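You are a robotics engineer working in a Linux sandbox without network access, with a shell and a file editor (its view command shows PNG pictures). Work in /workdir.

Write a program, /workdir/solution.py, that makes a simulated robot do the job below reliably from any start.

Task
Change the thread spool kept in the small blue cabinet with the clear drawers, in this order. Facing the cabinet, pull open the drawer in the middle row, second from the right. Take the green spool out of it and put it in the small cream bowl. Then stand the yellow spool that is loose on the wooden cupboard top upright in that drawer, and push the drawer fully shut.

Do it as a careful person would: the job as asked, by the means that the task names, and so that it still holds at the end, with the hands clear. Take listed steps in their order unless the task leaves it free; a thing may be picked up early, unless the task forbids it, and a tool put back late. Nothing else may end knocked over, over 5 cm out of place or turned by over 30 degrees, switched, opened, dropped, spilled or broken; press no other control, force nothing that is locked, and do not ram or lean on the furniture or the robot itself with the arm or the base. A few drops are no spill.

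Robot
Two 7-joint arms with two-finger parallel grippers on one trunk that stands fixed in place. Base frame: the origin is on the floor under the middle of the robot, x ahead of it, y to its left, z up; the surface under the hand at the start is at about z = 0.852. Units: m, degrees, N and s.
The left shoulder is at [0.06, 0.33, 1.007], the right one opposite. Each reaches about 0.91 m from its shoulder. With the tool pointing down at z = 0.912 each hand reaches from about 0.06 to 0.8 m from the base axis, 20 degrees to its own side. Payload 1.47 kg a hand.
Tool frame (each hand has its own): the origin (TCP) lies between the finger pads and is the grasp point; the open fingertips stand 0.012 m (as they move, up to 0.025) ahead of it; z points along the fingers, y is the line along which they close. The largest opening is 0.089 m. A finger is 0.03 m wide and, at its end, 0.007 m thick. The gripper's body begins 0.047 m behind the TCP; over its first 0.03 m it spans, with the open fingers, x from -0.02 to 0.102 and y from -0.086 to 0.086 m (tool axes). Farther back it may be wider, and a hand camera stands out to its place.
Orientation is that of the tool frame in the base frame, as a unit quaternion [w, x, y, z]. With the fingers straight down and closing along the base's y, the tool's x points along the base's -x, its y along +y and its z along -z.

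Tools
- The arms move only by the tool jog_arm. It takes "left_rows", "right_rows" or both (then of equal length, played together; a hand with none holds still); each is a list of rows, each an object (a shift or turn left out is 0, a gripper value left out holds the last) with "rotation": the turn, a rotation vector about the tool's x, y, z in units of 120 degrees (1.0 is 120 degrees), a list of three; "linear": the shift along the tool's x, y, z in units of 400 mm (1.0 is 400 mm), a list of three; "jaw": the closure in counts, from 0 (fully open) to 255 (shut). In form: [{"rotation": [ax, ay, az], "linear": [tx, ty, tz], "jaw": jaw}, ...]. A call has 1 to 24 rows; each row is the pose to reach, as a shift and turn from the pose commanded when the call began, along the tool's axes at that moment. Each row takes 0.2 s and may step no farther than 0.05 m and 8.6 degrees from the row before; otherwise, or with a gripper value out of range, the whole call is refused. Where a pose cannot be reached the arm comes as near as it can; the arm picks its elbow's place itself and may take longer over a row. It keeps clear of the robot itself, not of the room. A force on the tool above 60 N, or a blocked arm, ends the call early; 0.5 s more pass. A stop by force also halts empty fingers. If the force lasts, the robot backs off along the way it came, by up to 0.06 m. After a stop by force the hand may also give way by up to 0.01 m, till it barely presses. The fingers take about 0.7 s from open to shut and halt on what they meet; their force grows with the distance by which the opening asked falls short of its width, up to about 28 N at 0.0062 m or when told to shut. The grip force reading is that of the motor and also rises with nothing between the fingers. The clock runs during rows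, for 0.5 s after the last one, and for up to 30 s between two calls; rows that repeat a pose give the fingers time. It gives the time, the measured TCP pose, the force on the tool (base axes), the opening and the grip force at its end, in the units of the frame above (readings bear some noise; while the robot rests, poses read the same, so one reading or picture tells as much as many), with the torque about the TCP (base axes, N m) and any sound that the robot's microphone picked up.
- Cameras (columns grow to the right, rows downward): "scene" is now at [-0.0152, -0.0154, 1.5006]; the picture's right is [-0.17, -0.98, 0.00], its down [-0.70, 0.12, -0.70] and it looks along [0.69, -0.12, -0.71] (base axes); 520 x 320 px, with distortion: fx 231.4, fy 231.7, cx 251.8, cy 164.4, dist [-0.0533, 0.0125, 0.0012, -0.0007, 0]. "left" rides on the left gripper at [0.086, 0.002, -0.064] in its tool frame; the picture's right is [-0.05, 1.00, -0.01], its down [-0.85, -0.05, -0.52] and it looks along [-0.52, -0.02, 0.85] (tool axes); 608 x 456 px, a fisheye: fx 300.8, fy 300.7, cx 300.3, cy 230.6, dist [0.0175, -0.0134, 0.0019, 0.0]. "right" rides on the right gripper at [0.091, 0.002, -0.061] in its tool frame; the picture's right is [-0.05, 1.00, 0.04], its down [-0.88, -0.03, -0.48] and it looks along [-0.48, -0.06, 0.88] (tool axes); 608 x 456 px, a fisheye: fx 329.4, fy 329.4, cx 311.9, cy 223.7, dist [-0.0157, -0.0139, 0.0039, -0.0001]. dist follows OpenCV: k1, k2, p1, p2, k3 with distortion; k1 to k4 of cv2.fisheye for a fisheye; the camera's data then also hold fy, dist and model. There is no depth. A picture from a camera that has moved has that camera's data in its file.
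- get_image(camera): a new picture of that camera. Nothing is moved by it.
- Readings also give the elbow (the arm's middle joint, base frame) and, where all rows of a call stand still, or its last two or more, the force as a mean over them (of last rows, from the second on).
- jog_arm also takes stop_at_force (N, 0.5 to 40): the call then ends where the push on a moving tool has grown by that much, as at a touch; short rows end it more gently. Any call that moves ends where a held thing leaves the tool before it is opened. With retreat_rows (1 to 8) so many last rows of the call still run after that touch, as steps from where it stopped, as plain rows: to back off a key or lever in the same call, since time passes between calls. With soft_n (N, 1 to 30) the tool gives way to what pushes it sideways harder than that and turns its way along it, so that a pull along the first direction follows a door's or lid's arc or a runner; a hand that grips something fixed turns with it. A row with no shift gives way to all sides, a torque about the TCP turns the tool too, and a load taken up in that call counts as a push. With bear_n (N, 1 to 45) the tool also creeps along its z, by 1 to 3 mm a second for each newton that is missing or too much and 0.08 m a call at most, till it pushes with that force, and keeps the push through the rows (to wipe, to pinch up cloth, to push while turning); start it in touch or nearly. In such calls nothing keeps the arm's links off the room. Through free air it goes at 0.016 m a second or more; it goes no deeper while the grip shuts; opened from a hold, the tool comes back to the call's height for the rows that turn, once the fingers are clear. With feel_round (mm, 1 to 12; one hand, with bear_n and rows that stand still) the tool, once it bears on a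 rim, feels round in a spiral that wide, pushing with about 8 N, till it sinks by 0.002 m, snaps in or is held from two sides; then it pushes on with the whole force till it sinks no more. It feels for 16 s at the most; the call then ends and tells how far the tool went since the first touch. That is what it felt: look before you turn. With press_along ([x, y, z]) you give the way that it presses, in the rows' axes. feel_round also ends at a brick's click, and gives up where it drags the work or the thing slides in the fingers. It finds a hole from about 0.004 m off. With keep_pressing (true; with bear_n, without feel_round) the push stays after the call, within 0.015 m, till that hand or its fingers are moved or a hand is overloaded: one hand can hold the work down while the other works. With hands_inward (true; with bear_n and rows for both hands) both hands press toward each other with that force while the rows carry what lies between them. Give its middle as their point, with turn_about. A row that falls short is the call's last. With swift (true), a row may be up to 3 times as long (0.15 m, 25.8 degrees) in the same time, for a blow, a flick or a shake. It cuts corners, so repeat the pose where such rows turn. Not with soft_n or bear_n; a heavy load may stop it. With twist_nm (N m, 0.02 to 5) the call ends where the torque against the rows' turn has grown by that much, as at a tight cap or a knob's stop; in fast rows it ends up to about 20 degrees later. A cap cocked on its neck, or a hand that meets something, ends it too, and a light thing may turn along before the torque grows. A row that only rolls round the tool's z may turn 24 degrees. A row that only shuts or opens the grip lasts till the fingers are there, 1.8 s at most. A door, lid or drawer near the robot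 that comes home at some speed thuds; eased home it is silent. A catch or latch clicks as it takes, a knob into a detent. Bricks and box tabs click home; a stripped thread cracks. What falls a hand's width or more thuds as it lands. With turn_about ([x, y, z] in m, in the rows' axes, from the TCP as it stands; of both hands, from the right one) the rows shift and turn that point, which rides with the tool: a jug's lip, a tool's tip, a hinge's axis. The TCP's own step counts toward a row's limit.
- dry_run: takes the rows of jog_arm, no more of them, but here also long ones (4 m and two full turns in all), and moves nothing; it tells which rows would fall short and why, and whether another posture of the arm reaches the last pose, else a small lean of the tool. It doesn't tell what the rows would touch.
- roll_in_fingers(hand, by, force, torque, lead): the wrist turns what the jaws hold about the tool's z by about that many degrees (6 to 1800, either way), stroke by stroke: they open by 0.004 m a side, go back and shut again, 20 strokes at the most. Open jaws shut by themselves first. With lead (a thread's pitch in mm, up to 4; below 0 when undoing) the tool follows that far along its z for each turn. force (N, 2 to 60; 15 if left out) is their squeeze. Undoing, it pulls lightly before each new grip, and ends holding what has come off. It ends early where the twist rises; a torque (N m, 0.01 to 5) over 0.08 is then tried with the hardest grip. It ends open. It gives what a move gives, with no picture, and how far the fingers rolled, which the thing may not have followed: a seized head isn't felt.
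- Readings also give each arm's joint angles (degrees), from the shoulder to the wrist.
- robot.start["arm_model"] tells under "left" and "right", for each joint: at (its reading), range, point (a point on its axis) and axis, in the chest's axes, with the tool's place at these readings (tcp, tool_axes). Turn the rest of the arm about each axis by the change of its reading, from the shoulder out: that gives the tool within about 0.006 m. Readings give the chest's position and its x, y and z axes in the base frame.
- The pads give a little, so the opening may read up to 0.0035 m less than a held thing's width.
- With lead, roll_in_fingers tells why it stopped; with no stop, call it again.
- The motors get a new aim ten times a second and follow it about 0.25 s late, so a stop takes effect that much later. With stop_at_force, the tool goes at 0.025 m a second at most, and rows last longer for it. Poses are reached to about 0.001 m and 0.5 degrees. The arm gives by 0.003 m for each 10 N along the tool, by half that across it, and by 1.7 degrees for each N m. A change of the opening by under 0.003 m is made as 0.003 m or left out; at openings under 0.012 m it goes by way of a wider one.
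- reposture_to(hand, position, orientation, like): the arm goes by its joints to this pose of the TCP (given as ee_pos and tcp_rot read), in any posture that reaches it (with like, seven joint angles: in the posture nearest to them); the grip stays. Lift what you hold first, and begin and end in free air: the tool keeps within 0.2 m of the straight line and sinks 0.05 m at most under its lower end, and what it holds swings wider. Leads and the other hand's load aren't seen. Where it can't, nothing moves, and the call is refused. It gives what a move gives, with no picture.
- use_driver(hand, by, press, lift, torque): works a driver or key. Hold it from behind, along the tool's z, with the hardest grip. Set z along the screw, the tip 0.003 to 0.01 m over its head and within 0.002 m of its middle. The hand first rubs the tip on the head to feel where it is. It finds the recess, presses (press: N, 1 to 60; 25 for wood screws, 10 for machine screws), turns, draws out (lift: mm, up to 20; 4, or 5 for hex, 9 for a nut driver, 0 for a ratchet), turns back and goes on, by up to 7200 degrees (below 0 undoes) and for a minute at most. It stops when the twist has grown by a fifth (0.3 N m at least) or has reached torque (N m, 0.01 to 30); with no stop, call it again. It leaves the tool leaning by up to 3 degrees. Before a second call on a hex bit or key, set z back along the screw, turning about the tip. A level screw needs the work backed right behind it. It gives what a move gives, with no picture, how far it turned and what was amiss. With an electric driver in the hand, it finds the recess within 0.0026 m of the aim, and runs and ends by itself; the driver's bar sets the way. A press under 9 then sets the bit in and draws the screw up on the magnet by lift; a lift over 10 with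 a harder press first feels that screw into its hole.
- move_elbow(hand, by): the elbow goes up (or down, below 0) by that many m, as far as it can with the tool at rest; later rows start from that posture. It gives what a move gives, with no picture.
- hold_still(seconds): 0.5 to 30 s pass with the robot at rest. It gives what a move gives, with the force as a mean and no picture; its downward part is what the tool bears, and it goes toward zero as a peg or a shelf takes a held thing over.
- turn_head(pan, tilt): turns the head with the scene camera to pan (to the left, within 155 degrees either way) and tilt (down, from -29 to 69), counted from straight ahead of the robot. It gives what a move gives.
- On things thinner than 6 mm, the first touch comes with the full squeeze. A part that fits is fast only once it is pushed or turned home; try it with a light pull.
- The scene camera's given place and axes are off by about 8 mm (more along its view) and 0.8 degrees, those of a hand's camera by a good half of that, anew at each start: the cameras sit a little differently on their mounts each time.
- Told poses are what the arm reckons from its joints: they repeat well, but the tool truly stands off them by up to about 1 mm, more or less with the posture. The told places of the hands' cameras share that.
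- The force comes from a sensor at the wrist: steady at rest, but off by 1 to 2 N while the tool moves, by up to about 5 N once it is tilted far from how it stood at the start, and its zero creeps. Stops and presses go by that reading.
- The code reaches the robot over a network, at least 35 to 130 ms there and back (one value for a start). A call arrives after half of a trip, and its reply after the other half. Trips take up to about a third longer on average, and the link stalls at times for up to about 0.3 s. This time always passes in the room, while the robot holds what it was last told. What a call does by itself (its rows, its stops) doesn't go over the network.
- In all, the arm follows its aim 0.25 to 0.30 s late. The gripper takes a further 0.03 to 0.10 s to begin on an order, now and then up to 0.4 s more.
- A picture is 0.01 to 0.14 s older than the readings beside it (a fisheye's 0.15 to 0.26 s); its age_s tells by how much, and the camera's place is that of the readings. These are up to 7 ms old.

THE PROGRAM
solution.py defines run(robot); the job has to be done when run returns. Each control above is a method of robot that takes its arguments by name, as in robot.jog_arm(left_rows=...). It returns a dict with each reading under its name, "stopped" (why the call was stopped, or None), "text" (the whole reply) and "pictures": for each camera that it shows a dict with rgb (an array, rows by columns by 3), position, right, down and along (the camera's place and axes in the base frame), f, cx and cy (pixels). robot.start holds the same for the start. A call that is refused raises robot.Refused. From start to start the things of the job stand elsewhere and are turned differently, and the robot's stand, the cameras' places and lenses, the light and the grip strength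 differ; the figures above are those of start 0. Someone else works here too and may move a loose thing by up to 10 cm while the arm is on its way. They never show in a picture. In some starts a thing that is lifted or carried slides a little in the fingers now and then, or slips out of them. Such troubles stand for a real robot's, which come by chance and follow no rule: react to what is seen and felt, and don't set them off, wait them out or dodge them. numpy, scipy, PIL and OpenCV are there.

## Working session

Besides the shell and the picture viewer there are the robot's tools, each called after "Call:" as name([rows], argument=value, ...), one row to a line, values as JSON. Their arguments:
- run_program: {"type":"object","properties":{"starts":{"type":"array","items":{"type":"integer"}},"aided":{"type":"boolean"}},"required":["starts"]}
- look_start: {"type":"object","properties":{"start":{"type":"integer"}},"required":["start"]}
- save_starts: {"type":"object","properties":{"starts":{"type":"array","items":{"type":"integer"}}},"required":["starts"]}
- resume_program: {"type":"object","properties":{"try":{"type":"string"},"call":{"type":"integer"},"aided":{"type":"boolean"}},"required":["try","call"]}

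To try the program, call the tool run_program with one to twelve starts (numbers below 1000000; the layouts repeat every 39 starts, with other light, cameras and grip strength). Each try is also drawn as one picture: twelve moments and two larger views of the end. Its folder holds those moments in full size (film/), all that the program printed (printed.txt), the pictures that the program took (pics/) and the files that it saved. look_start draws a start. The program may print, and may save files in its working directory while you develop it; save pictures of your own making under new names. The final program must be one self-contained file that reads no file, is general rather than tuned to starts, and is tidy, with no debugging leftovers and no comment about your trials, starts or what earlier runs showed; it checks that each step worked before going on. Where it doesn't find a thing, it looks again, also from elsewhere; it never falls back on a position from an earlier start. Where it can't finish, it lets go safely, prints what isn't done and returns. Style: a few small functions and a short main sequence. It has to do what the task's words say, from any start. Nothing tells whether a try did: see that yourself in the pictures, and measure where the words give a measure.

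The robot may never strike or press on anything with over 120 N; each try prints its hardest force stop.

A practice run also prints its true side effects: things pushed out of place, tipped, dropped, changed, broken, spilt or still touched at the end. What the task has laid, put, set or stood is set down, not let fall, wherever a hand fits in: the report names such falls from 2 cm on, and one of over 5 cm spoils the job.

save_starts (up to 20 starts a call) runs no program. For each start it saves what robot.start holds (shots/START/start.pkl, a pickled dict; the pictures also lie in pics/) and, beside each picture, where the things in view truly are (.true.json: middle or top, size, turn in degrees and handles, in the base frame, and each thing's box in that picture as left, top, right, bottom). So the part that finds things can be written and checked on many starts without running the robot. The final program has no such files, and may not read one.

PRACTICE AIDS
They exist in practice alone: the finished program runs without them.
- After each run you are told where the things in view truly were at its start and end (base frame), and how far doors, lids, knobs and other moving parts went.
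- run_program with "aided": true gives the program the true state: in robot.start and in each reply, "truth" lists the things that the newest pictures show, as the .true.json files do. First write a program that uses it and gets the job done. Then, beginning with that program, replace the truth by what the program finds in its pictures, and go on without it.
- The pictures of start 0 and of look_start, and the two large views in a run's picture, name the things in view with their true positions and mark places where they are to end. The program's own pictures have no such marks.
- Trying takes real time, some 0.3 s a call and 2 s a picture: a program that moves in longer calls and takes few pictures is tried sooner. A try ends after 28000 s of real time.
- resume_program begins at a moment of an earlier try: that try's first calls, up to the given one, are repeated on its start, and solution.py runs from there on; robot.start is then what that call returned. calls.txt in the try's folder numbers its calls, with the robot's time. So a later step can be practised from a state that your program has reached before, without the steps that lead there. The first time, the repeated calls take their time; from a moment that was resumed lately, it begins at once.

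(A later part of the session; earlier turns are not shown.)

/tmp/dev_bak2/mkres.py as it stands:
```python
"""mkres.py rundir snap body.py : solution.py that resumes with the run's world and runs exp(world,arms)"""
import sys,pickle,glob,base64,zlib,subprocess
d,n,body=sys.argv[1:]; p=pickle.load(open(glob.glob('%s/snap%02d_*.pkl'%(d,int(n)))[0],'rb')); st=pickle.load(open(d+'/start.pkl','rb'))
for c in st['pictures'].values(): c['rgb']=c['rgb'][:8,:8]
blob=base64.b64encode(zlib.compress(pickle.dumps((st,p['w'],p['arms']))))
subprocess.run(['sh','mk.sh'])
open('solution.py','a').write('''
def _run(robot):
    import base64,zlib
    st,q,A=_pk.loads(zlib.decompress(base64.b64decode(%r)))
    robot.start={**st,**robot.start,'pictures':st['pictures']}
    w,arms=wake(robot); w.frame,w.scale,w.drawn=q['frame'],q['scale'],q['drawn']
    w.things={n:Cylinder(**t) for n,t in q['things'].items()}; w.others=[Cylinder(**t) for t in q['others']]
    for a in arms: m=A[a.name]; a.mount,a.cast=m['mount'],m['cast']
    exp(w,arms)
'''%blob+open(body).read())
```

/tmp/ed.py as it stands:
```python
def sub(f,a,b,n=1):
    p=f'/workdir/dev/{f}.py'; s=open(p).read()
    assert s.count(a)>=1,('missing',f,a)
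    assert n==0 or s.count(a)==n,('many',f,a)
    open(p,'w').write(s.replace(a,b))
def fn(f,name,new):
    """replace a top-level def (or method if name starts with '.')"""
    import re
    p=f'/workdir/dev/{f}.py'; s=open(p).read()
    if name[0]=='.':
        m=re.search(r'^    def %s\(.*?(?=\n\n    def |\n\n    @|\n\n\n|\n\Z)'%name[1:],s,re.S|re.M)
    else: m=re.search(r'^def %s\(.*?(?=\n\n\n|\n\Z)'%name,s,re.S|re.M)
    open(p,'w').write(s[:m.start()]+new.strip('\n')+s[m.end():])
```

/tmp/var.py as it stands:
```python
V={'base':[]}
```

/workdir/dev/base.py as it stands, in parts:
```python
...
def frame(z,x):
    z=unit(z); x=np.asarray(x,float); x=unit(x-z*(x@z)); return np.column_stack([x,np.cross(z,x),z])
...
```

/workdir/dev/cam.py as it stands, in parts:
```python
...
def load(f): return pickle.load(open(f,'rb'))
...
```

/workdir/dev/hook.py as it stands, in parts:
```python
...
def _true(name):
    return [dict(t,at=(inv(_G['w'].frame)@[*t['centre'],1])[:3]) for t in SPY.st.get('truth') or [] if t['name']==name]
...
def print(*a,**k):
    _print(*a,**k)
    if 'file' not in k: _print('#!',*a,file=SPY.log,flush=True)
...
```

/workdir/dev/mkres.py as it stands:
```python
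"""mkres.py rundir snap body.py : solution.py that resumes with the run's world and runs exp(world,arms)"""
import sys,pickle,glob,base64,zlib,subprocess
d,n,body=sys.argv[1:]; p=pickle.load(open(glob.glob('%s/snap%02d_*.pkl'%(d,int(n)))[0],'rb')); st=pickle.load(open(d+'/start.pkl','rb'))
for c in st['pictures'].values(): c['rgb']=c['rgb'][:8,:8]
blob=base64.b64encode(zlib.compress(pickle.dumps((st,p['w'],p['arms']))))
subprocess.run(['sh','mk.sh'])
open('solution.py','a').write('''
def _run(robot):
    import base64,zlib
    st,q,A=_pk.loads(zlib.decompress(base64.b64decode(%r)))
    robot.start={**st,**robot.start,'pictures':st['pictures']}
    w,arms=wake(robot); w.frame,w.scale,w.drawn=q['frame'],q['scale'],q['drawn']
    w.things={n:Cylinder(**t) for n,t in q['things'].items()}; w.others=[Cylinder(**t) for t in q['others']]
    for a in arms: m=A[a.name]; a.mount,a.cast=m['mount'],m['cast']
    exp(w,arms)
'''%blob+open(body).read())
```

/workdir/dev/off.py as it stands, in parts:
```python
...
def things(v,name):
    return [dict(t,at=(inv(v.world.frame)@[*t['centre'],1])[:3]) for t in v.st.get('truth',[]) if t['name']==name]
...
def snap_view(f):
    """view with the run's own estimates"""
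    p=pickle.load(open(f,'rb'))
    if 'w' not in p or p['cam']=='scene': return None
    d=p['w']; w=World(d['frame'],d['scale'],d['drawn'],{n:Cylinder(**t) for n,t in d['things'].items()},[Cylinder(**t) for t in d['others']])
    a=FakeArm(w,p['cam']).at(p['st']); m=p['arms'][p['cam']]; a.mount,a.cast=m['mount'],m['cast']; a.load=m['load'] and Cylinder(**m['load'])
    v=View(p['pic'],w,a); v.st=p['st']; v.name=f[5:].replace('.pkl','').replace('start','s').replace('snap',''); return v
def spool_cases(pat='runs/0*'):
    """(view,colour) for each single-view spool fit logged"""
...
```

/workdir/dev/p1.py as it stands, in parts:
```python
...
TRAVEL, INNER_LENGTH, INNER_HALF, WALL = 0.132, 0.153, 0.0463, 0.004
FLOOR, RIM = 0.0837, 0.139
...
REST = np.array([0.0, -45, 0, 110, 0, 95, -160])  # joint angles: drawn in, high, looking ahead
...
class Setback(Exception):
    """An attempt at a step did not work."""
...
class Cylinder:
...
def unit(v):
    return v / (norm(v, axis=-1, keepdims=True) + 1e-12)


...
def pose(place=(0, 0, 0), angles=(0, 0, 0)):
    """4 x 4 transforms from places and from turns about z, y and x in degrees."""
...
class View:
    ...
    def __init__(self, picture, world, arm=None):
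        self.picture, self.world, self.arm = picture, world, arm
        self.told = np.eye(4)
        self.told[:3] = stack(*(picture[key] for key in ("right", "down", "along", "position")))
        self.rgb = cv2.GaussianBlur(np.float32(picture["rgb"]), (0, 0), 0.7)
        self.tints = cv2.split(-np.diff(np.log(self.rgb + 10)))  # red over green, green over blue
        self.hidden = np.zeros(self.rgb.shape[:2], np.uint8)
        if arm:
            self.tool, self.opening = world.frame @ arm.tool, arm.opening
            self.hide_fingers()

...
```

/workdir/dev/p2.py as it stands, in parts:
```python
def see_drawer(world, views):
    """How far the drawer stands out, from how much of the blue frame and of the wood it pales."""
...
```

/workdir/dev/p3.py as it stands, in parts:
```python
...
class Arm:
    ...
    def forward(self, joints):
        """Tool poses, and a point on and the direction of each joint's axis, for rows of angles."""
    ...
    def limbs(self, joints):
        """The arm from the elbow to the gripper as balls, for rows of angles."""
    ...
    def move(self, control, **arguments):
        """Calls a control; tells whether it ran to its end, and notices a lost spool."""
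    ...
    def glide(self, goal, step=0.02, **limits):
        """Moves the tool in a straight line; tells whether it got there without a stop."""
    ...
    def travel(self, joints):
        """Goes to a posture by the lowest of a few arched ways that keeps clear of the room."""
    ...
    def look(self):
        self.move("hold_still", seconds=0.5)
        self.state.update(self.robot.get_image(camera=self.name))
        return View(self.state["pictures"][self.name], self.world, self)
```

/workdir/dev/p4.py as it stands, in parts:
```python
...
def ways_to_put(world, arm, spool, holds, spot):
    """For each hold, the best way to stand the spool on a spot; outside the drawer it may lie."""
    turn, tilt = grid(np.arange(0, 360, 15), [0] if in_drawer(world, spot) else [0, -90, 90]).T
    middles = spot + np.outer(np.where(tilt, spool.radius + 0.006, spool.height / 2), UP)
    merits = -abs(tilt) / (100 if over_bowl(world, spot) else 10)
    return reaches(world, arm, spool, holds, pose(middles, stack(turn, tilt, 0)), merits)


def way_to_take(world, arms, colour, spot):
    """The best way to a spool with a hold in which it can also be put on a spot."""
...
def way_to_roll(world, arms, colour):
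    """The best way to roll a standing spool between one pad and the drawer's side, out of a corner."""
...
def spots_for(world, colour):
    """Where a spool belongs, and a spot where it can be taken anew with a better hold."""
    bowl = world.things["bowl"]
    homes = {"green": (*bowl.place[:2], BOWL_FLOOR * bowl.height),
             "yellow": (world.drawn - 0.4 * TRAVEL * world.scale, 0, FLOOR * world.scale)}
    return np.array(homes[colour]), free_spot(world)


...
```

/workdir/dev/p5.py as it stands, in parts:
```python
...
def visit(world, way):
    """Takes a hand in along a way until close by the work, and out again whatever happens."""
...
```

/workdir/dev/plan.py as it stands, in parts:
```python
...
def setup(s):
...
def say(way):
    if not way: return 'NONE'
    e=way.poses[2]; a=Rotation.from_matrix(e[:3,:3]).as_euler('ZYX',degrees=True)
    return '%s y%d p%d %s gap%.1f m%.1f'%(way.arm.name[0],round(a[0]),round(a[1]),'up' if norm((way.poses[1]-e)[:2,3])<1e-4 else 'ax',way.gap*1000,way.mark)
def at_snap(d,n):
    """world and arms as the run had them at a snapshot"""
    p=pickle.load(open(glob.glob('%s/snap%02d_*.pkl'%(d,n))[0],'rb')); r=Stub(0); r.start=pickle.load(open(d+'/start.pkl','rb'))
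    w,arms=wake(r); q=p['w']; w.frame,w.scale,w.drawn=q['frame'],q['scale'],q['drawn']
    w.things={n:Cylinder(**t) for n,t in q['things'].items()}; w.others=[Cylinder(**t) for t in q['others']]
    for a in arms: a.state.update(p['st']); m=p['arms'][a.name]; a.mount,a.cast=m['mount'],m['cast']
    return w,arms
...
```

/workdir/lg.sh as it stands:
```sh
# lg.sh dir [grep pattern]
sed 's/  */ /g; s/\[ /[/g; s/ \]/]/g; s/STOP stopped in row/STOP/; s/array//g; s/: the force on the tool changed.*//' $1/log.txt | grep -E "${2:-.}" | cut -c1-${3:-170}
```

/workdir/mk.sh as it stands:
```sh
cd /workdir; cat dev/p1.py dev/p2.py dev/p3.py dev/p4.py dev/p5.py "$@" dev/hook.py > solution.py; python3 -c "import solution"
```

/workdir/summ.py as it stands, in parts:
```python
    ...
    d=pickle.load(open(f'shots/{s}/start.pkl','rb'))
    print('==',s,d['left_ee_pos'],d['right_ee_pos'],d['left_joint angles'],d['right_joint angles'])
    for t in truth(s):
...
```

```bash
cd /workdir && sh lg.sh runs/025_start74 | awk '/# way/{n++} n>=3&&n<=6' | grep -E "jog|way" | cut -c1-110 | sed 's/q\[[^]]*\]//'
```

```text
# way ('left', ([0, 20]), 'gap 5.4 mark -12.6')
79 133.4 jog l j129 [43.2 29.2 230.2] [0 15] F [0.2 1.5 0.] op 43.5  
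81 137.3 jog l 10 [53.7 32.6 179.2] [0 20] F [0.4 2.1 -0.2] op 43.5  
82 140.4 jog l 4 [34.6 33.3 121.6] [0 20] F [-0. 2. 0.1] op 43.5  
83 142.9 jog l 2 [33.9 38.9 123.] [0 20] F [-0.1 0.6 0.2] op 44.0  STOP 9 (left hand)
84 143.8 jog l [34.6 39. 123.] [0 20] F [-0. -0.8 0.] op 44.4  
85 148.0 jog l 12 [85.8 39.4 123.2] [0 20] F [-0.5 -1.1 1.3] op 44.4  
86 149.2 jog l [86.4 35.2 122.7] [0 20] F [0.1 1.8 -0.1] op 43.5  
87 151.8 jog l [106. 32.5 179.1] [0 20] F [-0.2 1.7 -0.4] op 43.5  
88 153.5 jog l [54.7 32.3 179.5] [0 20] F [-0.1 1.7 0.2] op 43.5  
89 155.1 jog l [84.8 33.9 218.6] [0 20] F [0.2 1.8 0.] op 43.5  
# way ('left', ([0, 0]), 'gap 5.1 mark -12.8')
101 174.8 jog l j132 [119.3 32.8 229.2] [0 15] F [-0.2 1.4 -0.1] op 43.5  
103 178.8 jog l 10 [103.9 33.2 173.6] [0 0] F [-0.2 -0. 0.2] op 43.5  
104 181.8 jog l 4 [104.1 33.9 115.8] [0 0] F [-0.2 -0. 0.6] op 43.5  
105 184.0 jog l 2 [103.5 39.1 115.6] [0 0] F [-0.1 -1. 0.6] op 44.0  STOP 8 (left hand)
106 184.8 jog l [104.2 39.3 115.5] [0 0] F [-0.6 -2.5 0.6] op 44.4  
107 188.3 jog l 12 [64.2 38.9 115.4] [0 0] F [0.4 -2.3 0.6] op 44.4  
108 189.5 jog l [63.4 34.7 115.3] [0 0] F [0.3 0.2 0.2] op 43.5  
109 192.1 jog l [64.3 32.9 175.3] [0 0] F [-0.3 -0.1 0.4] op 43.5  
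110 193.6 jog l [104. 33.1 174.4] [0 0] F [-0.1 -0. 0.2] op 43.5  
111 195.2 jog l [134.1 34.4 215.6] [0 0] F [-0.1 -0.2 0.3] op 43.5  
# way ('left', ([0, 15]), 'gap 5.0 mark -12.5')
120 214.4 jog l j128 [118.3 33.9 229.] [0 15] F [0.2 1.4 -0.1] op 43.5  
122 218.0 jog l 10 [60. 33.4 175.6] [0 15] F [0. 1.5 0.2] op 43.5  
123 221.1 jog l 4 [43.7 32.4 116.9] [0 15] F [-0. 1.3 0.2] op 43.5  
124 223.5 jog l 2 [44.3 39.1 116.3] [0 15] F [0.1 0.2 0.2] op 44.0  STOP 9 (left hand)
125 224.4 jog l [44.2 39.2 116.3] [0 15] F [0.4 -1. 0.] op 44.0  
126 228.6 jog l 12 [96.4 39.2 116.3] [0 15] F [-0.6 -0.5 0.8] op 44.0  
127 229.8 jog l [96.3 35. 116.1] [0 15] F [-0.1 1.6 0.] op 43.5  
128 232.7 jog l [111.8 32. 175.4] [0 15] F [-0.3 1.4 -0.3] op 43.5  
129 234.3 jog l [59.3 32.1 174.4] [0 15] F [-0.2 1.6 -0.3] op 43.5  
130 235.9 jog l [90.8 33.6 214.4] [0 15] F [-0.3 1.7 -0.1] op 43.5  
# way ('left', ([0, 0]), 'gap 6.0 mark -14.0')
151 270.1 jog l j133 [127.3 32.5 228.8] [0 15] F [-0.3 1.5 0.] op 43.5  
153 273.9 jog l 10 [102.6 33.3 174.5] [0 0] F [-0.3 0.2 0.5] op 43.5  
154 276.9 jog l 4 [102.8 33.4 114.5] [0 0] F [-0.2 0.2 0.2] op 43.5  
155 279.4 jog l 2 [101.7 38. 114.8] [0 0] F [-0.1 -2.3 1.] op 42.0  STOP 9 (left hand)
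156 280.2 jog l [102.1 38.2 114.8] [0 0] F [-0.9 -3.4 0.5] op 42.0  
157 282.0 jog l 12 [86.3 38.1 114.8] [0 0] F [-0. -2.7 1.3] op 42.0  
158 283.2 jog l [86.6 35.3 115.3] [0 0] F [-0.6 0.5 0.5] op 41.2  
159 285.9 jog l [86.9 32.8 174.4] [1 0] F [-0.6 0.2 0.2] op 41.2  
160 287.1 jog l [102.1 33.7 174.1] [0 0] F [-0.8 0.2 0.1] op 41.2  
161 288.9 jog l [133. 34.1 215.] [0 0] F [-0.6 0. 0.7] op 41.2  
```

```bash
cd /workdir && sh lg.sh runs/025_start74 | grep -E "^1(4[5-9]|50) " | cut -c1-100; cat > /tmp/b1.py <<'EOF'
def exp(w,arms):
    def now():
        arms[0].look()
        t=[t for t in _true('thread spool') if .08<t['at'][2]<.13][0]; d=_true('middle third trimmings cabinet drawer')[0]['now']
        return t['at'],d,t['tilt']
    way=way_to_roll(w,arms,'green')
    with visit(w,way) as (arm,start):
        press,drag,release=np.diff(way.poses[2:6,:3,3],axis=0)
        arm.glide(start,stop_at_force=4)
        for force,extra,step in ((2,0,.003),(1,0,.003),(1,0,.01),(2,.0008,.01),(1,-.0005,.005),(.6,0,.005)):
            a,d,_=now(); home=arm.tool
            arm.glide(pose(0.012*unit(press))@home,0.001,stop_at_force=force)
            if extra: arm.glide(pose(extra*unit(press))@arm.tool)
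            f0=w.frame[:3,:3].T@arm.state['left_wrist_force']
            arm.glide(pose((-.028,0,0))@arm.tool,step); f1=w.frame[:3,:3].T@arm.state['left_wrist_force']
            b,e,tilt=now(); print(force,extra,step,'F',f0,f1,'spool',a*1000,(b-a)*1000,tilt,'drawer %.1f %.1f'%(d*1000,(e-d)*1000))
            arm.glide(pose(.001*unit(press))@arm.tool); arm.glide(pose((.028,0,0))@arm.tool,.003,stop_at_force=3); arm.glide(home,.002)
EOF
python3 dev/mkres.py runs/025_start74 $(sh lg.sh runs/025_start74 | awk '$1==150{print $3}') /tmp/b1.py; sed -n '149,152p' runs/025_start74/calls.txt | cut -c1-100
```

```text
145 257.2 rep l [243.9 245. 229.] [0 15] F [-0.3 1.5 0.1] op 43.5 dq 4 
147 SNAP 26 left
148 261.4 rep l [127.3 33.8 228.9] [0 15] F [-0.4 1.5 0.] op 43.5 dq 0 
150 SNAP 27 left
149 262.5 s hold_still
150 262.6 s get_image
151 270.1 s jog_arm
152 271.2 s reposture_to
```

Call:
resume_program(try="runs/025_start74", call=150, aided=true)

```text
start 74: the program ran to its end; ended at 342 s after 62 calls; force stops 0; side effects: none; picture: runs/026_start74/film.png
truly, at the start (base frame, m): middle third trimmings cabinet drawer middle [0.695, 0.118, 0.931], slid to 0.0 (shut 0.0, open 0.13); small bowl middle [0.621, -0.188, 0.857], turned -97.0 degrees; thread spool middle [0.378, -0.413, 0.857], turned -105.0 degrees; dial middle [0.468, -0.338, 0.883], turned to 0.0 degrees (shut 0.0, open 355.0); water bottle cap middle [0.608, -0.405, 1.043], turned -96.0 degrees; drying timer middle [0.468, -0.338, 0.852], turned -96.0 degrees; water bottle middle [0.608, -0.405, 0.941], turned -96.0 degrees; button middle [0.657, 0.001, 0.987], turned -88.0 degrees; top right trimmings cabinet drawer middle [0.685, 0.012, 1.001], slid to 0.0 (shut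 0.0, open 0.13); middle right trimmings cabinet drawer middle [0.685, 0.012, 0.931], slid to 0.0 (shut 0.0, open 0.13); button middle [0.667, 0.101, 0.987], turned -85.0 degrees; bottom right trimmings cabinet drawer middle [0.685, 0.012, 0.861], slid to 0.0 (shut 0.0, open 0.13)
truly, at the end (base frame, m): middle third trimmings cabinet drawer middle [0.566, 0.13, 0.931], slid to 0.1296 (shut 0.0, open 0.13); thread spool middle [0.505, 0.105, 0.939], turned -16.0 degrees; small bowl middle [0.621, -0.188, 0.857], turned -97.0 degrees; thread spool middle [0.378, -0.413, 0.857], turned -105.0 degrees; middle third trimmings cabinet drawer inside top [0.568, 0.13, 0.916], turned -96.0 degrees; top third trimmings cabinet drawer middle [0.695, 0.118, 1.001], slid to 0.0 (shut 0.0, open 0.13); top right trimmings cabinet drawer middle [0.685, 0.012, 1.001], slid to 0.0 (shut 0.0, open 0.13); button middle [0.657, 0.241, 0.987], turned -96.0 degrees; middle right trimmings cabinet drawer middle [0.685, 0.012, 0.931], slid to 0.0 (shut 0.0, open 0.13); top second trimmings cabinet drawer middle [0.705, 0.223, 1.001], slid to 0.0 (shut 0.0, open 0.13); thread spool middle [0.667, 0.127, 0.869], turned -96.0 degrees; button middle [0.705, 0.015, 0.918], turned -27.0 degrees; crayon middle [0.706, 0.21, 0.92], turned -4.0 degrees; middle second trimmings cabinet drawer middle [0.705, 0.223, 0.931], slid to 0.0 (shut 0.0, open 0.13); button middle [0.643, -0.006, 0.848], turned -113.0 degrees; button middle [0.666, 0.033, 0.848], turned -91.0 degrees
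truly, parts that move: middle third trimmings cabinet drawer slides from 0 (shut) to 130 (open) mm: 0 at the start, 0 to 129.6 on the way, 129.6 at the end; dial turns from 0 (shut) to 355 (open) degrees: 0 at the start, 0 to 0 on the way, 0 at the end; top right trimmings cabinet drawer slides from 0 (shut) to 130 (open) mm: 0 at the start, 0 to 0 on the way, 0 at the end; middle right trimmings cabinet drawer slides from 0 (shut) to 130 (open) mm: 0 at the start, 0 to 0 on the way, 0 at the end; bottom right trimmings cabinet drawer slides from 0 (shut) to 130 (open) mm: 0 at the start, 0 to 0 on the way, 0 at the end; top left trimmings cabinet drawer slides from 0 (shut) to 130 (open) mm: 0 at the start, 0 to 0 on the way, 0 at the end; top second trimmings cabinet drawer slides from 0 (shut) to 130 (open) mm: 0 at the start, 0 to 0 on the way, 0 at the end; top third trimmings cabinet drawer slides from 0 (shut) to 130 (open) mm: 0 at the start, 0 to 0 on the way, 0 at the end
2 0 0.003 F [-0.2 -0.3  0.1] [-0.3 -0.1  0.4] spool [108.2  30.9 103.2] [-25.1  -0.5   0. ] 0 drawer 129.6 -0.7
1 0 0.003 F [-0.5  0.1  0.4] [-0.4  0.9  0.6] spool [109.2  31.  103.2] [0. 0. 0.] 0 drawer 129.6 0.0
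1 0 0.01 F [-0.7  0.5  0.4] [-0.4  0.8  0.5] spool [109.2  31.  103.2] [-5.  -0.5  0. ] 0 drawer 129.6 -0.1
2 0.0008 0.01 F [-0.5 -1.6  0.6] [ 0.  -1.2  0.4] spool [109.2  31.  103.2] [-26.1  -0.6   0. ] 0 drawer 129.6 -14.4
1 -0.0005 0.005 F [-0.3  0.2  0.6] [-0.4  0.6  0.3] spool [109.2  31.  103.2] [-1.  -0.1  0. ] 0 drawer 129.6 0.0
0.6 0 0.005 F [-0.3  0.1  0.6] [-0.2  0.7  0.3] spool [109.2  31.  103.2] [-4.  -0.4  0. ] 0 drawer 129.6 -0.1
cpu 1 calls 62
```

```bash
cd /workdir && sh mk.sh; export OMP_NUM_THREADS=1 OPENBLAS_NUM_THREADS=1; cat > /tmp/c9.py <<'EOF'
exec(open('/workdir/dev/off.py').read())
exec(open('/tmp/var.py').read())
last=None
for pat in sys.argv[1:]:
  for f,c in spool_cases(pat):
    v=snap_view(f); t=things(v,'middle third trimmings cabinet drawer')
    T=inv(v.world.frame)@v.tool
    if not t or abs(T[1,3])>.06 or T[1,1]<.9 or T[2,3]<.19: continue
    if v.name[:7]!=last: last=v.name[:7]; print('\n'+last,end=' ')
    print('%d%+d'%(t[0]['now']*1000,round(1000*(see_drawer(v.world,[v])-t[0]['now']))),end=' ')
EOF
echo > /tmp/var.py; python3 /tmp/c9.py 'runs/01[6-8]*' 'runs/02[45]*'
```

```text
(no output)
```

```bash
cd /workdir && export OMP_NUM_THREADS=1 OPENBLAS_NUM_THREADS=1; sed -i 's/T\[1,1\]<.9/abs(T[1,1])<.9/' /tmp/c9.py; python3 /tmp/c9.py 'runs/01[6-8]*' 'runs/02[45]*'
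```

```text
016_s1/ 115-3 115+0 115-4 
016_s28 134-3 134-2 134-4 
016_s29 117-2 117-3 117-2 
016_s3/ 127-3 127-4 127-7 127-5 
016_s30 127-3 127-7 126-5 126-5 125-4 125-7 
016_s7/ 124-2 124-3 124-3 
017_s11 116-1 116-16 116-18 116-18 116-18 116-18 116-18 116-11 116-18 116-18 116-18 
017_s12 116-4 116-1 116-2 116-20 116-20 116-21 116-20 116-23 116-26 116-20 116-23 
017_s13 130-2 130-3 130-3 
017_s15 121-4 121-4 121-5 
017_s18 118-2 118-2 118-2 118-2 118-2 118-2 118-2 118-2 118-2 118-2 118-2 
017_s19 129-3 129-2 129-7 
017_s20 128-1 128-3 128-3 128-1 127-2 
017_s21 131-5 131-18 131-8 
018_s11 116-1 116-18 115-2 115-4 
018_s18 119-2 119-2 117-1 117-2 
018_s23 119-2 119-2 119-2 119-4 
018_s24 119-1 119+0 119+0 23-3 23-3 118-1 
018_s31 129-4 129-2 129-2 129-3 128-3 
018_s36 129-2 129-8 129-7 129-5 128-5 
018_s37 121-2 121-6 121-6 121-1 108-4 117-4 
024_s24 119-1 119-1 119-1 119-1 118+0 
024_s30 127-3 127-7 125-5 123-6 124-6 
024_s38 131-3 131-3 129+0 128+1 128+1 
024_s5/ 119-3 119-4 119-1 119-1 119-3 
025_s50 115-2 115-14 115-17 115-3 
025_s51 116-3 116-5 116-9 116-1 
025_s61 120-2 120-4 120-3 
025_s64 134-1 134-5 134-8 
025_s66 128-3 128-2 128-4 
025_s71 132-4 132-7 132-6 132-4 132-8 
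025_s73 121-2 121-3 121-2 
025_s74 129-5 129-4 129-3 129-4 129-6 126-6 129-4 129-6 129-2 129-6 116-6 115-4 114-6 113-6 113-5 
```

```bash
cd /workdir && export OMP_NUM_THREADS=1 OPENBLAS_NUM_THREADS=1; cat > /tmp/g5.py <<'EOF'
exec(open('/workdir/dev/plan.py').read())
w,arms=at_snap('runs/025_start64',22); np.set_printoptions(precision=0)
way=way_to_take(w,arms,'yellow',spots_for(w,'yellow')[0]); a=way.arm; sp=w.things.pop('yellow')
a.load=replace(sp,pose=inv(way.poses[2])@sp.pose); a.state['right_joint angles']=[10,46,0,48,34,61,118]; a.state['right_opening']=.0276
p=ways_to_put(w,a,a.load,inv(a.load.pose)[None],spots_for(w,'yellow')[0])[0]
print(say(p),p.joints,a.model['range'].T,arms[0].joints)
def mv(c,**k):
    q=np.array(k['like']); Q=np.linspace(a.joints,q,9); print(q,np.array(k['position'])*1000)
    res=np.vstack([a.partner.limbs(REST[None])[0],[*a.partner.forward(REST[None])[0][0,:3]@(0.02,0,-0.06,1),0.1]]); L=a.limbs(Q)
    print('   z',(w.frame@a.forward(Q)[0])[:,2,3]*1000,'apart',(norm(L[:,:,None,:3]-res[:,:3],axis=-1)-L[:,:,None,3]-res[:,3]).min((1,2))*1000); a.state['right_joint angles']=q; return True
a.move=mv; a.travel(p.joints)
EOF
python3 /tmp/g5.py; ls runs/025_start64/film
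```

```text
r y72 p40 up gap8.5 m-4.4 [ 32.  23.   1.  80.  33.  50. 123.] [[-175. -116. -175.   -3. -175.  -95. -175.]
 [ 175.  118.  175.  181.  175.  178.  175.]] [   3.  -45.   -1.  110.   -2.   95. -158.]
[ 10.  34.   0.  48.  34.  61. 118.] [ 772. -103. 1224.]
   z [1065. 1085. 1105. 1125. 1145. 1165. 1185. 1205. 1224.] apart [403. 402. 402. 401. 401. 401. 401. 401. 401.]
[ 32.  23.   1.  80.  33.  50. 123.] [ 608.  112. 1092.]
   z [1224. 1209. 1193. 1176. 1160. 1143. 1126. 1109. 1092.] apart [401. 393. 386. 380. 374. 348. 323. 298. 274.]
00_0s.png
01_11s.png
02_27s.png
03_48s.png
04_70s.png
05_87s.png
06_100s.png
07_120s.png
08_145s.png
09_172s.png
10_202s.png
11_227s.png
```

View /workdir/runs/025_start64/film.png

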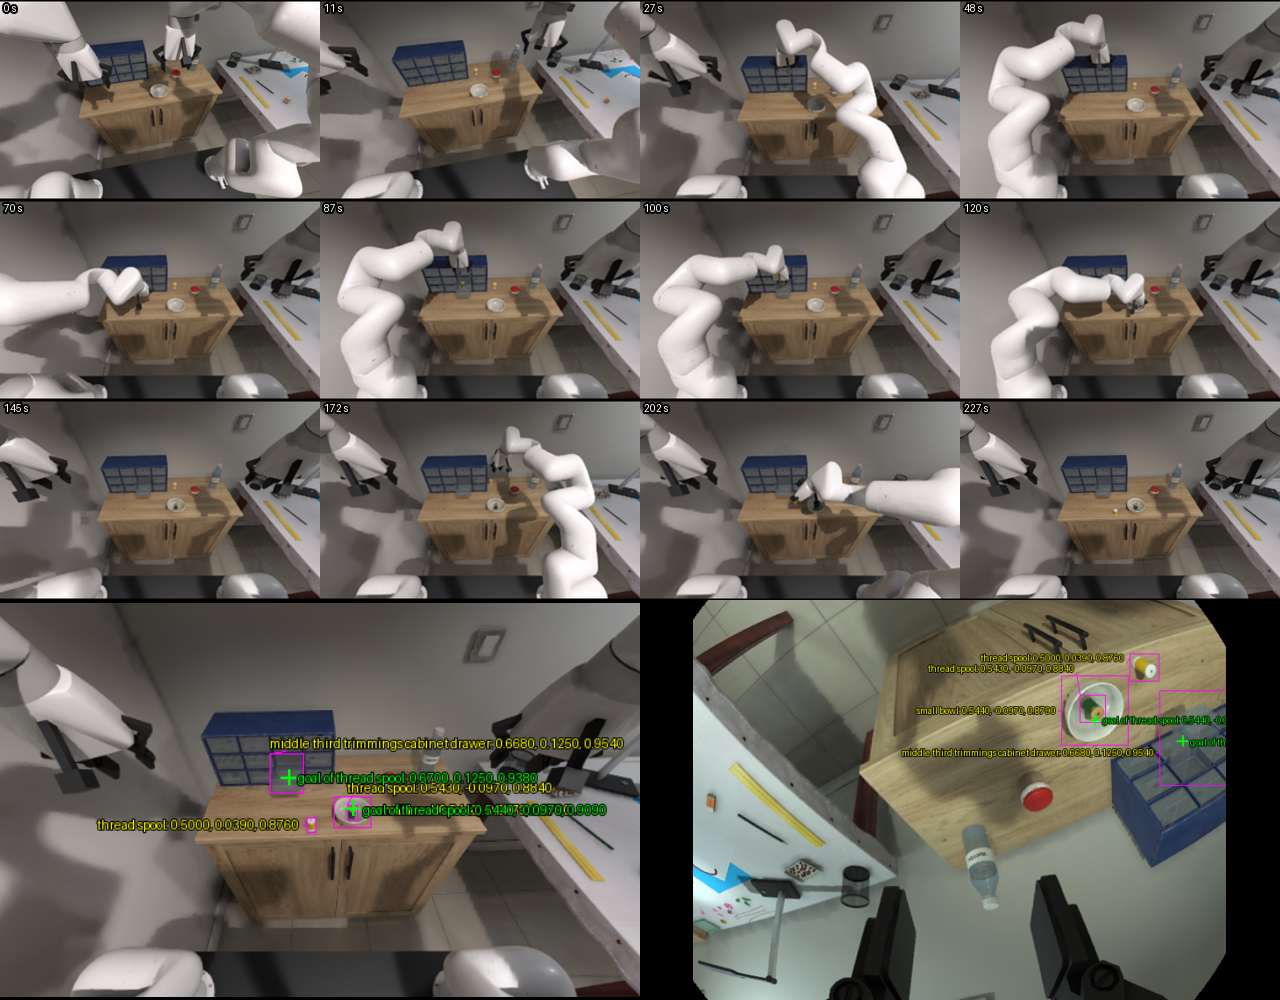

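```bash
cd /workdir && export OMP_NUM_THREADS=1 OPENBLAS_NUM_THREADS=1; sed -i "s/a.load=replace(sp,pose=inv(way.poses\[2\])@sp.pose)/a.load=replace(sp,pose=inv(pose((-.0939,.2138,.0542),(60,40,180)))@pose((-.0994,.205,.0221)))/; s/^print(say(p)/print(say(way),say(p)/" /tmp/g5.py; python3 /tmp/g5.py; sh lg.sh runs/025_start64 | grep -A12 "^127 " | cut -c1-130
```

```text
r y60 p40 up gap10.7 m-13.9 r y0 p40 up gap12.0 m-4.5 [  47.   24.   -1.   78.  -34.   53. -120.] [[-175. -116. -175.   -3. -175.  -95. -175.]
 [ 175.  118.  175.  181.  175.  178.  175.]] [   3.  -45.   -1.  110.   -2.   95. -158.]
[ 10.  34.   0.  48.  34.  61. 118.] [ 772. -103. 1224.]
   z [1065. 1085. 1105. 1125. 1145. 1165. 1185. 1205. 1224.] apart [403. 402. 402. 401. 401. 401. 401. 401. 401.]
[29. 27. -0. 63. -0. 57. -1.] [ 694.   12. 1162.]
   z [1224. 1213. 1203. 1194. 1186. 1179. 1173. 1167. 1162.] apart [401. 394. 388. 382. 377. 371. 350. 328. 307.]
[  47.   19.   -1.   78.  -34.   53. -120.] [ 594.  114. 1153.]
   z [1162. 1159. 1156. 1154. 1152. 1151. 1151. 1152. 1153.] apart [307. 286. 266. 244. 217. 190. 163. 137. 113.]
[  47.   24.   -1.   78.  -34.   53. -120.] [ 601.  121. 1092.]
   z [1153. 1145. 1138. 1130. 1123. 1115. 1107. 1100. 1092.] apart [113. 111. 109. 108. 107. 106. 105. 104. 104.]
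127 reposture_to REFUSED it found no way there; nothing moved
#! Trying again: it found no way there; nothing moved
# way ('right', ([59, 40]), 'gap 12.0 mark -4.2')
128 200.1 rep r [86.6 109.5 300.4] [62 45] F [0.9 -0.1 0.1] op 27.6 dq 2 load [-0.2 1.2 0.] tilt 6 
129 201.7 rep r [258.9 86.3 200.] [60 40] F [-0.2 0. -0.1] op 27.6 dq 2 load [0. 0.5 0.5] tilt 0 
130 206.0 jog r 10 [228.4 84.9 114.2] [59 40] F [0.4 0.3 0.2] op 27.6 q[38 1 0 128 51 18 113] load [0.5 1.3 0.2] tilt 1 
132 SNAP 24 right
133 209.6 jog r 6 [228.6 85.4 70.3] [60 40] F [0.1 -0.1 -0.1] op 27.6 q[38 6 2 128 62 14 101] load [0.3 1.5 0.1] tilt 0 
134 212.9 jog r 3 [228.5 85.8 54.1] [60 40] F [0.2 -0. 0.4] op 27.6 q[37 8 3 128 68 13 96] load [0.4 1.1 0.3] tilt 0 STOP 14 (righ
136 215.0 jog r j114 [228.5 85.9 54.] [60 40] F [0.2 0.1 0.2] op 49.2 q[37 8 3 128 68 13 96] 
137 216.8 jog r [227.5 86.8 114.4] [59 40] F [0.2 0.1 0.1] op 49.2 q[37 1 0 128 50 19 113] 
138 219.1 jog r [259.5 85.5 199.5] [60 40] F [0.3 0.4 0.1] op 49.2 q[35 -10 3 128 32 27 133] 
139 221.8 rep r [260. 188.2 288.8] [156 -9] F [0.3 0.5 -0.1] op 49.2 dq 0 
```

```bash
cd /workdir && cat > /tmp/e4.py <<'EOF'
exec(open('/tmp/ed.py').read())
fn('p3','.swing','''
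    def swing(self, joints, stride=1.0):
        """Moves by the joints, in stages short enough for the robot to accept."""
        count = 1 + int((abs(joints - self.joints) / (45, 60, 60, 70, 60, 60, 120)).max() / stride)
        stages = np.linspace(self.joints, joints, count + 1)[1:]
        for stage, tool in zip(stages, self.world.frame @ self.forward(stages)[0]):
            turn = np.roll(Rotation.from_matrix(tool[:3, :3]).as_quat(), 1)
            try:
                self.move("reposture_to", hand=self.name, position=tool[:3, 3].tolist(),
                          orientation=turn.tolist(), like=stage.tolist())
            except Setback:
                if stride < 0.2:
                    raise
                return self.swing(joints, stride / 2)
            if self.state["stopped"]:
                raise Setback(self.state["stopped"])
''')
EOF
python3 /tmp/e4.py; cat > /tmp/b1.py <<'EOF'
def exp(w,arms):
    a=arms[1]; q0=a.joints
    for q in ([47,19,-1,78,-34,53,-120],q0,[29,27,0,63,0,57,-1],q0,[29,27,0,63,0,57,118],q0,[10,34,0,48,34,61,-1]):
        try: a.swing(np.array(q,float))
        except Setback as e: print(q,e)
EOF
python3 dev/mkres.py runs/025_start64 23 /tmp/b1.py
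```

```text
(no output)
```

Call:
resume_program(try="runs/025_start64", call=118)

```text
start 64: the program ran to its end; ended at 236 s after 32 calls; force stops 0; side effects: thread spool tipped; thread spool is still touched; picture: runs/027_start64/film.png
truly, at the start (base frame, m): middle third trimmings cabinet drawer middle [0.803, 0.13, 0.954], slid to 0.0 (shut 0.0, open 0.134); thread spool middle [0.819, 0.139, 0.961], turned 68.0 degrees; small bowl middle [0.544, -0.097, 0.879], turned 155.0 degrees; thread spool middle [0.779, -0.108, 0.876], turned 132.0 degrees; middle third trimmings cabinet drawer inside top [0.804, 0.13, 0.938], turned -88.0 degrees; button middle [0.746, 0.25, 1.012], turned -88.0 degrees
truly, at the end (base frame, m): middle third trimmings cabinet drawer middle [0.668, 0.125, 0.954], slid to 0.1342 (shut 0.0, open 0.134); thread spool middle [0.543, -0.097, 0.884], turned 47.0 degrees; small bowl middle [0.544, -0.097, 0.879], turned 155.0 degrees; thread spool middle [0.799, -0.087, 1.211], turned -83.0 degrees; middle third trimmings cabinet drawer inside top [0.67, 0.125, 0.938], turned -88.0 degrees; top right trimmings cabinet drawer middle [0.807, 0.02, 1.026], slid to 0.0 (shut 0.0, open 0.134); button middle [0.822, 0.011, 1.012], turned -3.0 degrees; button middle [0.787, 0.044, 1.012], turned -112.0 degrees; button middle [0.799, 0.1, 1.012], turned -1.0 degrees; button middle [0.775, 0.107, 1.012], turned -98.0 degrees; middle right trimmings cabinet drawer middle [0.807, 0.02, 0.954], slid to 0.0 (shut 0.0, open 0.134); top third trimmings cabinet drawer middle [0.803, 0.13, 1.026], slid to 0.0 (shut 0.0, open 0.134); button middle [0.78, 0.043, 0.94], turned -45.0 degrees; button middle [0.753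, 0.053, 0.94], turned -109.0 degrees; water bottle cap middle [0.786, -0.419, 1.05], turned -88.0 degrees; dial middle [0.693, -0.25, 0.905], turned to 0.0 degrees (shut 0.0, open 355.0)
truly, parts that move: middle third trimmings cabinet drawer slides from 0 (shut) to 134 (open) mm: 0 at the start, 0 to 134.2 on the way, 134.2 at the end; dial turns from 0 (shut) to 355 (open) degrees: 0 at the start, 0 to 0 on the way, 0 at the end; spotlight switch rocker turns from -7 (shut) to 7 (open) degrees: 7 at the start, 7 to 7 on the way, 7 at the end; top right trimmings cabinet drawer slides from 0 (shut) to 134 (open) mm: 0 at the start, 0 to 0 on the way, 0 at the end; middle right trimmings cabinet drawer slides from 0 (shut) to 134 (open) mm: 0 at the start, 0 to 0 on the way, 0 at the end; top third trimmings cabinet drawer slides from 0 (shut) to 134 (open) mm: 0 at the start, 0 to 0 on the way, 0 at the end; top second trimmings cabinet drawer slides from 0 (shut) to 134 (open) mm: 0 at the start, 0 to 0 on the way, 0 at the end; top left trimmings cabinet drawer slides from 0 (shut) to 134 (open) mm: 0 at the start, 0 to 0 on the way, 0 at the end
cpu 0 calls 32
```

```bash
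cd /workdir && sh lg.sh runs/027_start64 | sed 's/F \[[^]]*\]//' | cut -c1-90; grep -c REFUSED runs/0[12]*/log.txt | grep -v ":0"
```

```text
1 reposture_to REFUSED it found no way there; nothing moved
2 reposture_to REFUSED it found no way there; nothing moved
3 198.4 rep r [-22.2 187.7 339.1] [107 25]  op 27.6 dq 1 
4 199.8 rep r [-4.8 161.3 323.2] [134 -1]  op 27.6 dq 0 
5 201.2 rep r [14.8 134.7 310.8] [165 -24]  op 27.6 dq 3 
6 202.6 rep r [34.1 110.9 302.3] [-153 -33]  op 27.6 dq 2 
7 204.0 rep r [54.7 87.1 297.1] [-111 -22]  op 27.6 dq 1 
8 205.6 rep r [77.2 63.6 296.4] [-79 1]  op 27.6 dq 0 
9 207.2 rep r [100. 39.8 296.5] [-48 26]  op 27.6 dq 0 
10 208.5 rep r [124.5 14.8 298.8] [-4 43]  op 27.6 dq 3 
11 reposture_to REFUSED it found no way there; nothing moved
12 210.6 rep r [76.5 64.9 294.5] [-79 1]  op 27.6 dq 0 
13 212.6 rep r [34.7 112.1 301.7] [-153 -32]  op 27.6 dq 0 
14 215.0 rep r [-4.4 162.3 322.7] [134 -1]  op 27.6 dq 0 
15 reposture_to REFUSED it found no way there; nothing moved
16 216.5 rep r [-21.8 188.4 339.] [107 25]  op 27.6 dq 1 
17 217.9 rep r [-38.3 217.5 358.3] [69 47]  op 27.6 dq 2 
18 reposture_to REFUSED it found no way there; nothing moved
19 reposture_to REFUSED it found no way there; nothing moved
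20 219.4 rep r [-22.6 187.4 339.3] [107 25]  op 27.6 dq 0 
21 220.8 rep r [-4.7 158.9 323.1] [134 -1]  op 27.6 dq 2 
22 222.2 rep r [14.4 131.8 310.7] [165 -24]  op 27.6 dq 0 
23 223.6 rep r [34.5 104.2 302.1] [-152 -33]  op 27.6 dq 3 
24 reposture_to REFUSED it found no way there; nothing moved
25 226.2 rep r [-4.6 159. 322.4] [134 -1]  op 27.6 dq 0 
26 reposture_to REFUSED it found no way there; nothing moved
27 227.6 rep r [-23. 187.5 338.4] [107 25]  op 27.6 dq 1 
28 229.0 rep r [-38.2 218.6 358.4] [69 47]  op 27.6 dq 2 
29 230.5 rep r [34.1 105.4 302.4] [93 15]  op 27.6 dq 2 
30 232.0 rep r [-38. 218.3 358.5] [70 47]  op 27.6 dq 3 
31 234.0 rep r [-40.4 224.3 363.7] [128 13]  op 27.6 dq 1 
32 236.0 rep r [-43.7 230.1 370.7] [170 -32]  op 27.6 dq 4 
#! cpu 0 calls 32
runs/025_start64/log.txt:9
runs/027_start64/log.txt:8
```

```bash
cd /workdir && sh mk.sh; export OMP_NUM_THREADS=1 OPENBLAS_NUM_THREADS=1; cat > /tmp/wall.py <<'EOF'
exec(open('/workdir/dev/plan.py').read())
from multiprocessing import Pool
X=np.arange(.45,.8,.04)
def one(s):
    w,arms,now=setup(abs(s)); k=w.scale; r,h=.0157*k,.047*k; o=[]
    for x in X:
        w.things['green']=sp=Cylinder(pose((x*w.drawn,np.sign(s)*(INNER_HALF*k-r+.0005),FLOOR*k+h/2)),r,h); t='--'
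        for c in (0,1):
            way=way_to_take(w,arms,'green',spots_for(w,'green')[c])
            if way: t='TR'[c]+'%d'%min(9,way.gap*1000); break
        o.append(t)
    return '%3d %.2f '%(s,k)+' '.join(o)
print('        ',*np.int32(np.round(X*100)))
with Pool(2) as p: print(*p.map(one,list(map(int,sys.argv[1:])),1),sep='\n')
EOF
time python3 /tmp/wall.py 11 -11 12 -12 1 -1 29 -29 24 -24 35 -35 25 -25 28 -28 3 -3 16 -16
```

```text
         45 49 53 57 61 65 69 73 77
 11 0.88 -- -- -- -- -- -- T3 -- --
-11 0.88 -- -- -- -- -- -- T3 -- --
 12 0.88 -- -- -- -- -- -- T3 -- --
-12 0.88 -- -- -- -- -- -- T3 -- --
  1 0.89 -- -- -- -- -- -- T3 -- --
 -1 0.89 -- -- -- -- -- -- T3 -- --
 29 0.89 -- -- -- -- -- -- T3 -- --
-29 0.89 -- -- -- -- -- -- T3 -- --
 24 0.90 -- -- -- T2 T2 -- T3 -- --
-24 0.90 -- -- -- T2 T2 -- T3 -- --
 35 0.98 -- -- T2 T2 T2 T2 T3 T2 --
-35 0.98 -- -- T2 T2 T2 T2 T3 T2 --
 25 1.02 -- -- T3 T2 T2 T2 T3 T2 --
-25 1.02 -- -- T3 T2 T2 T2 T3 T2 --
 28 1.02 -- -- T3 T2 T2 T2 T3 T2 --
-28 1.02 -- -- T3 T2 T2 T2 T3 T2 --
  3 0.97 -- -- -- -- T2 T2 -- -- --
 -3 0.97 -- -- -- T2 T2 T2 -- -- --
 16 1.00 -- -- T3 T2 T2 T2 T3 T2 --
-16 1.00 -- -- T3 T2 T2 T2 T3 T2 --
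real	0m41.913s
user	1m15.876s
sys	0m4.052s
```

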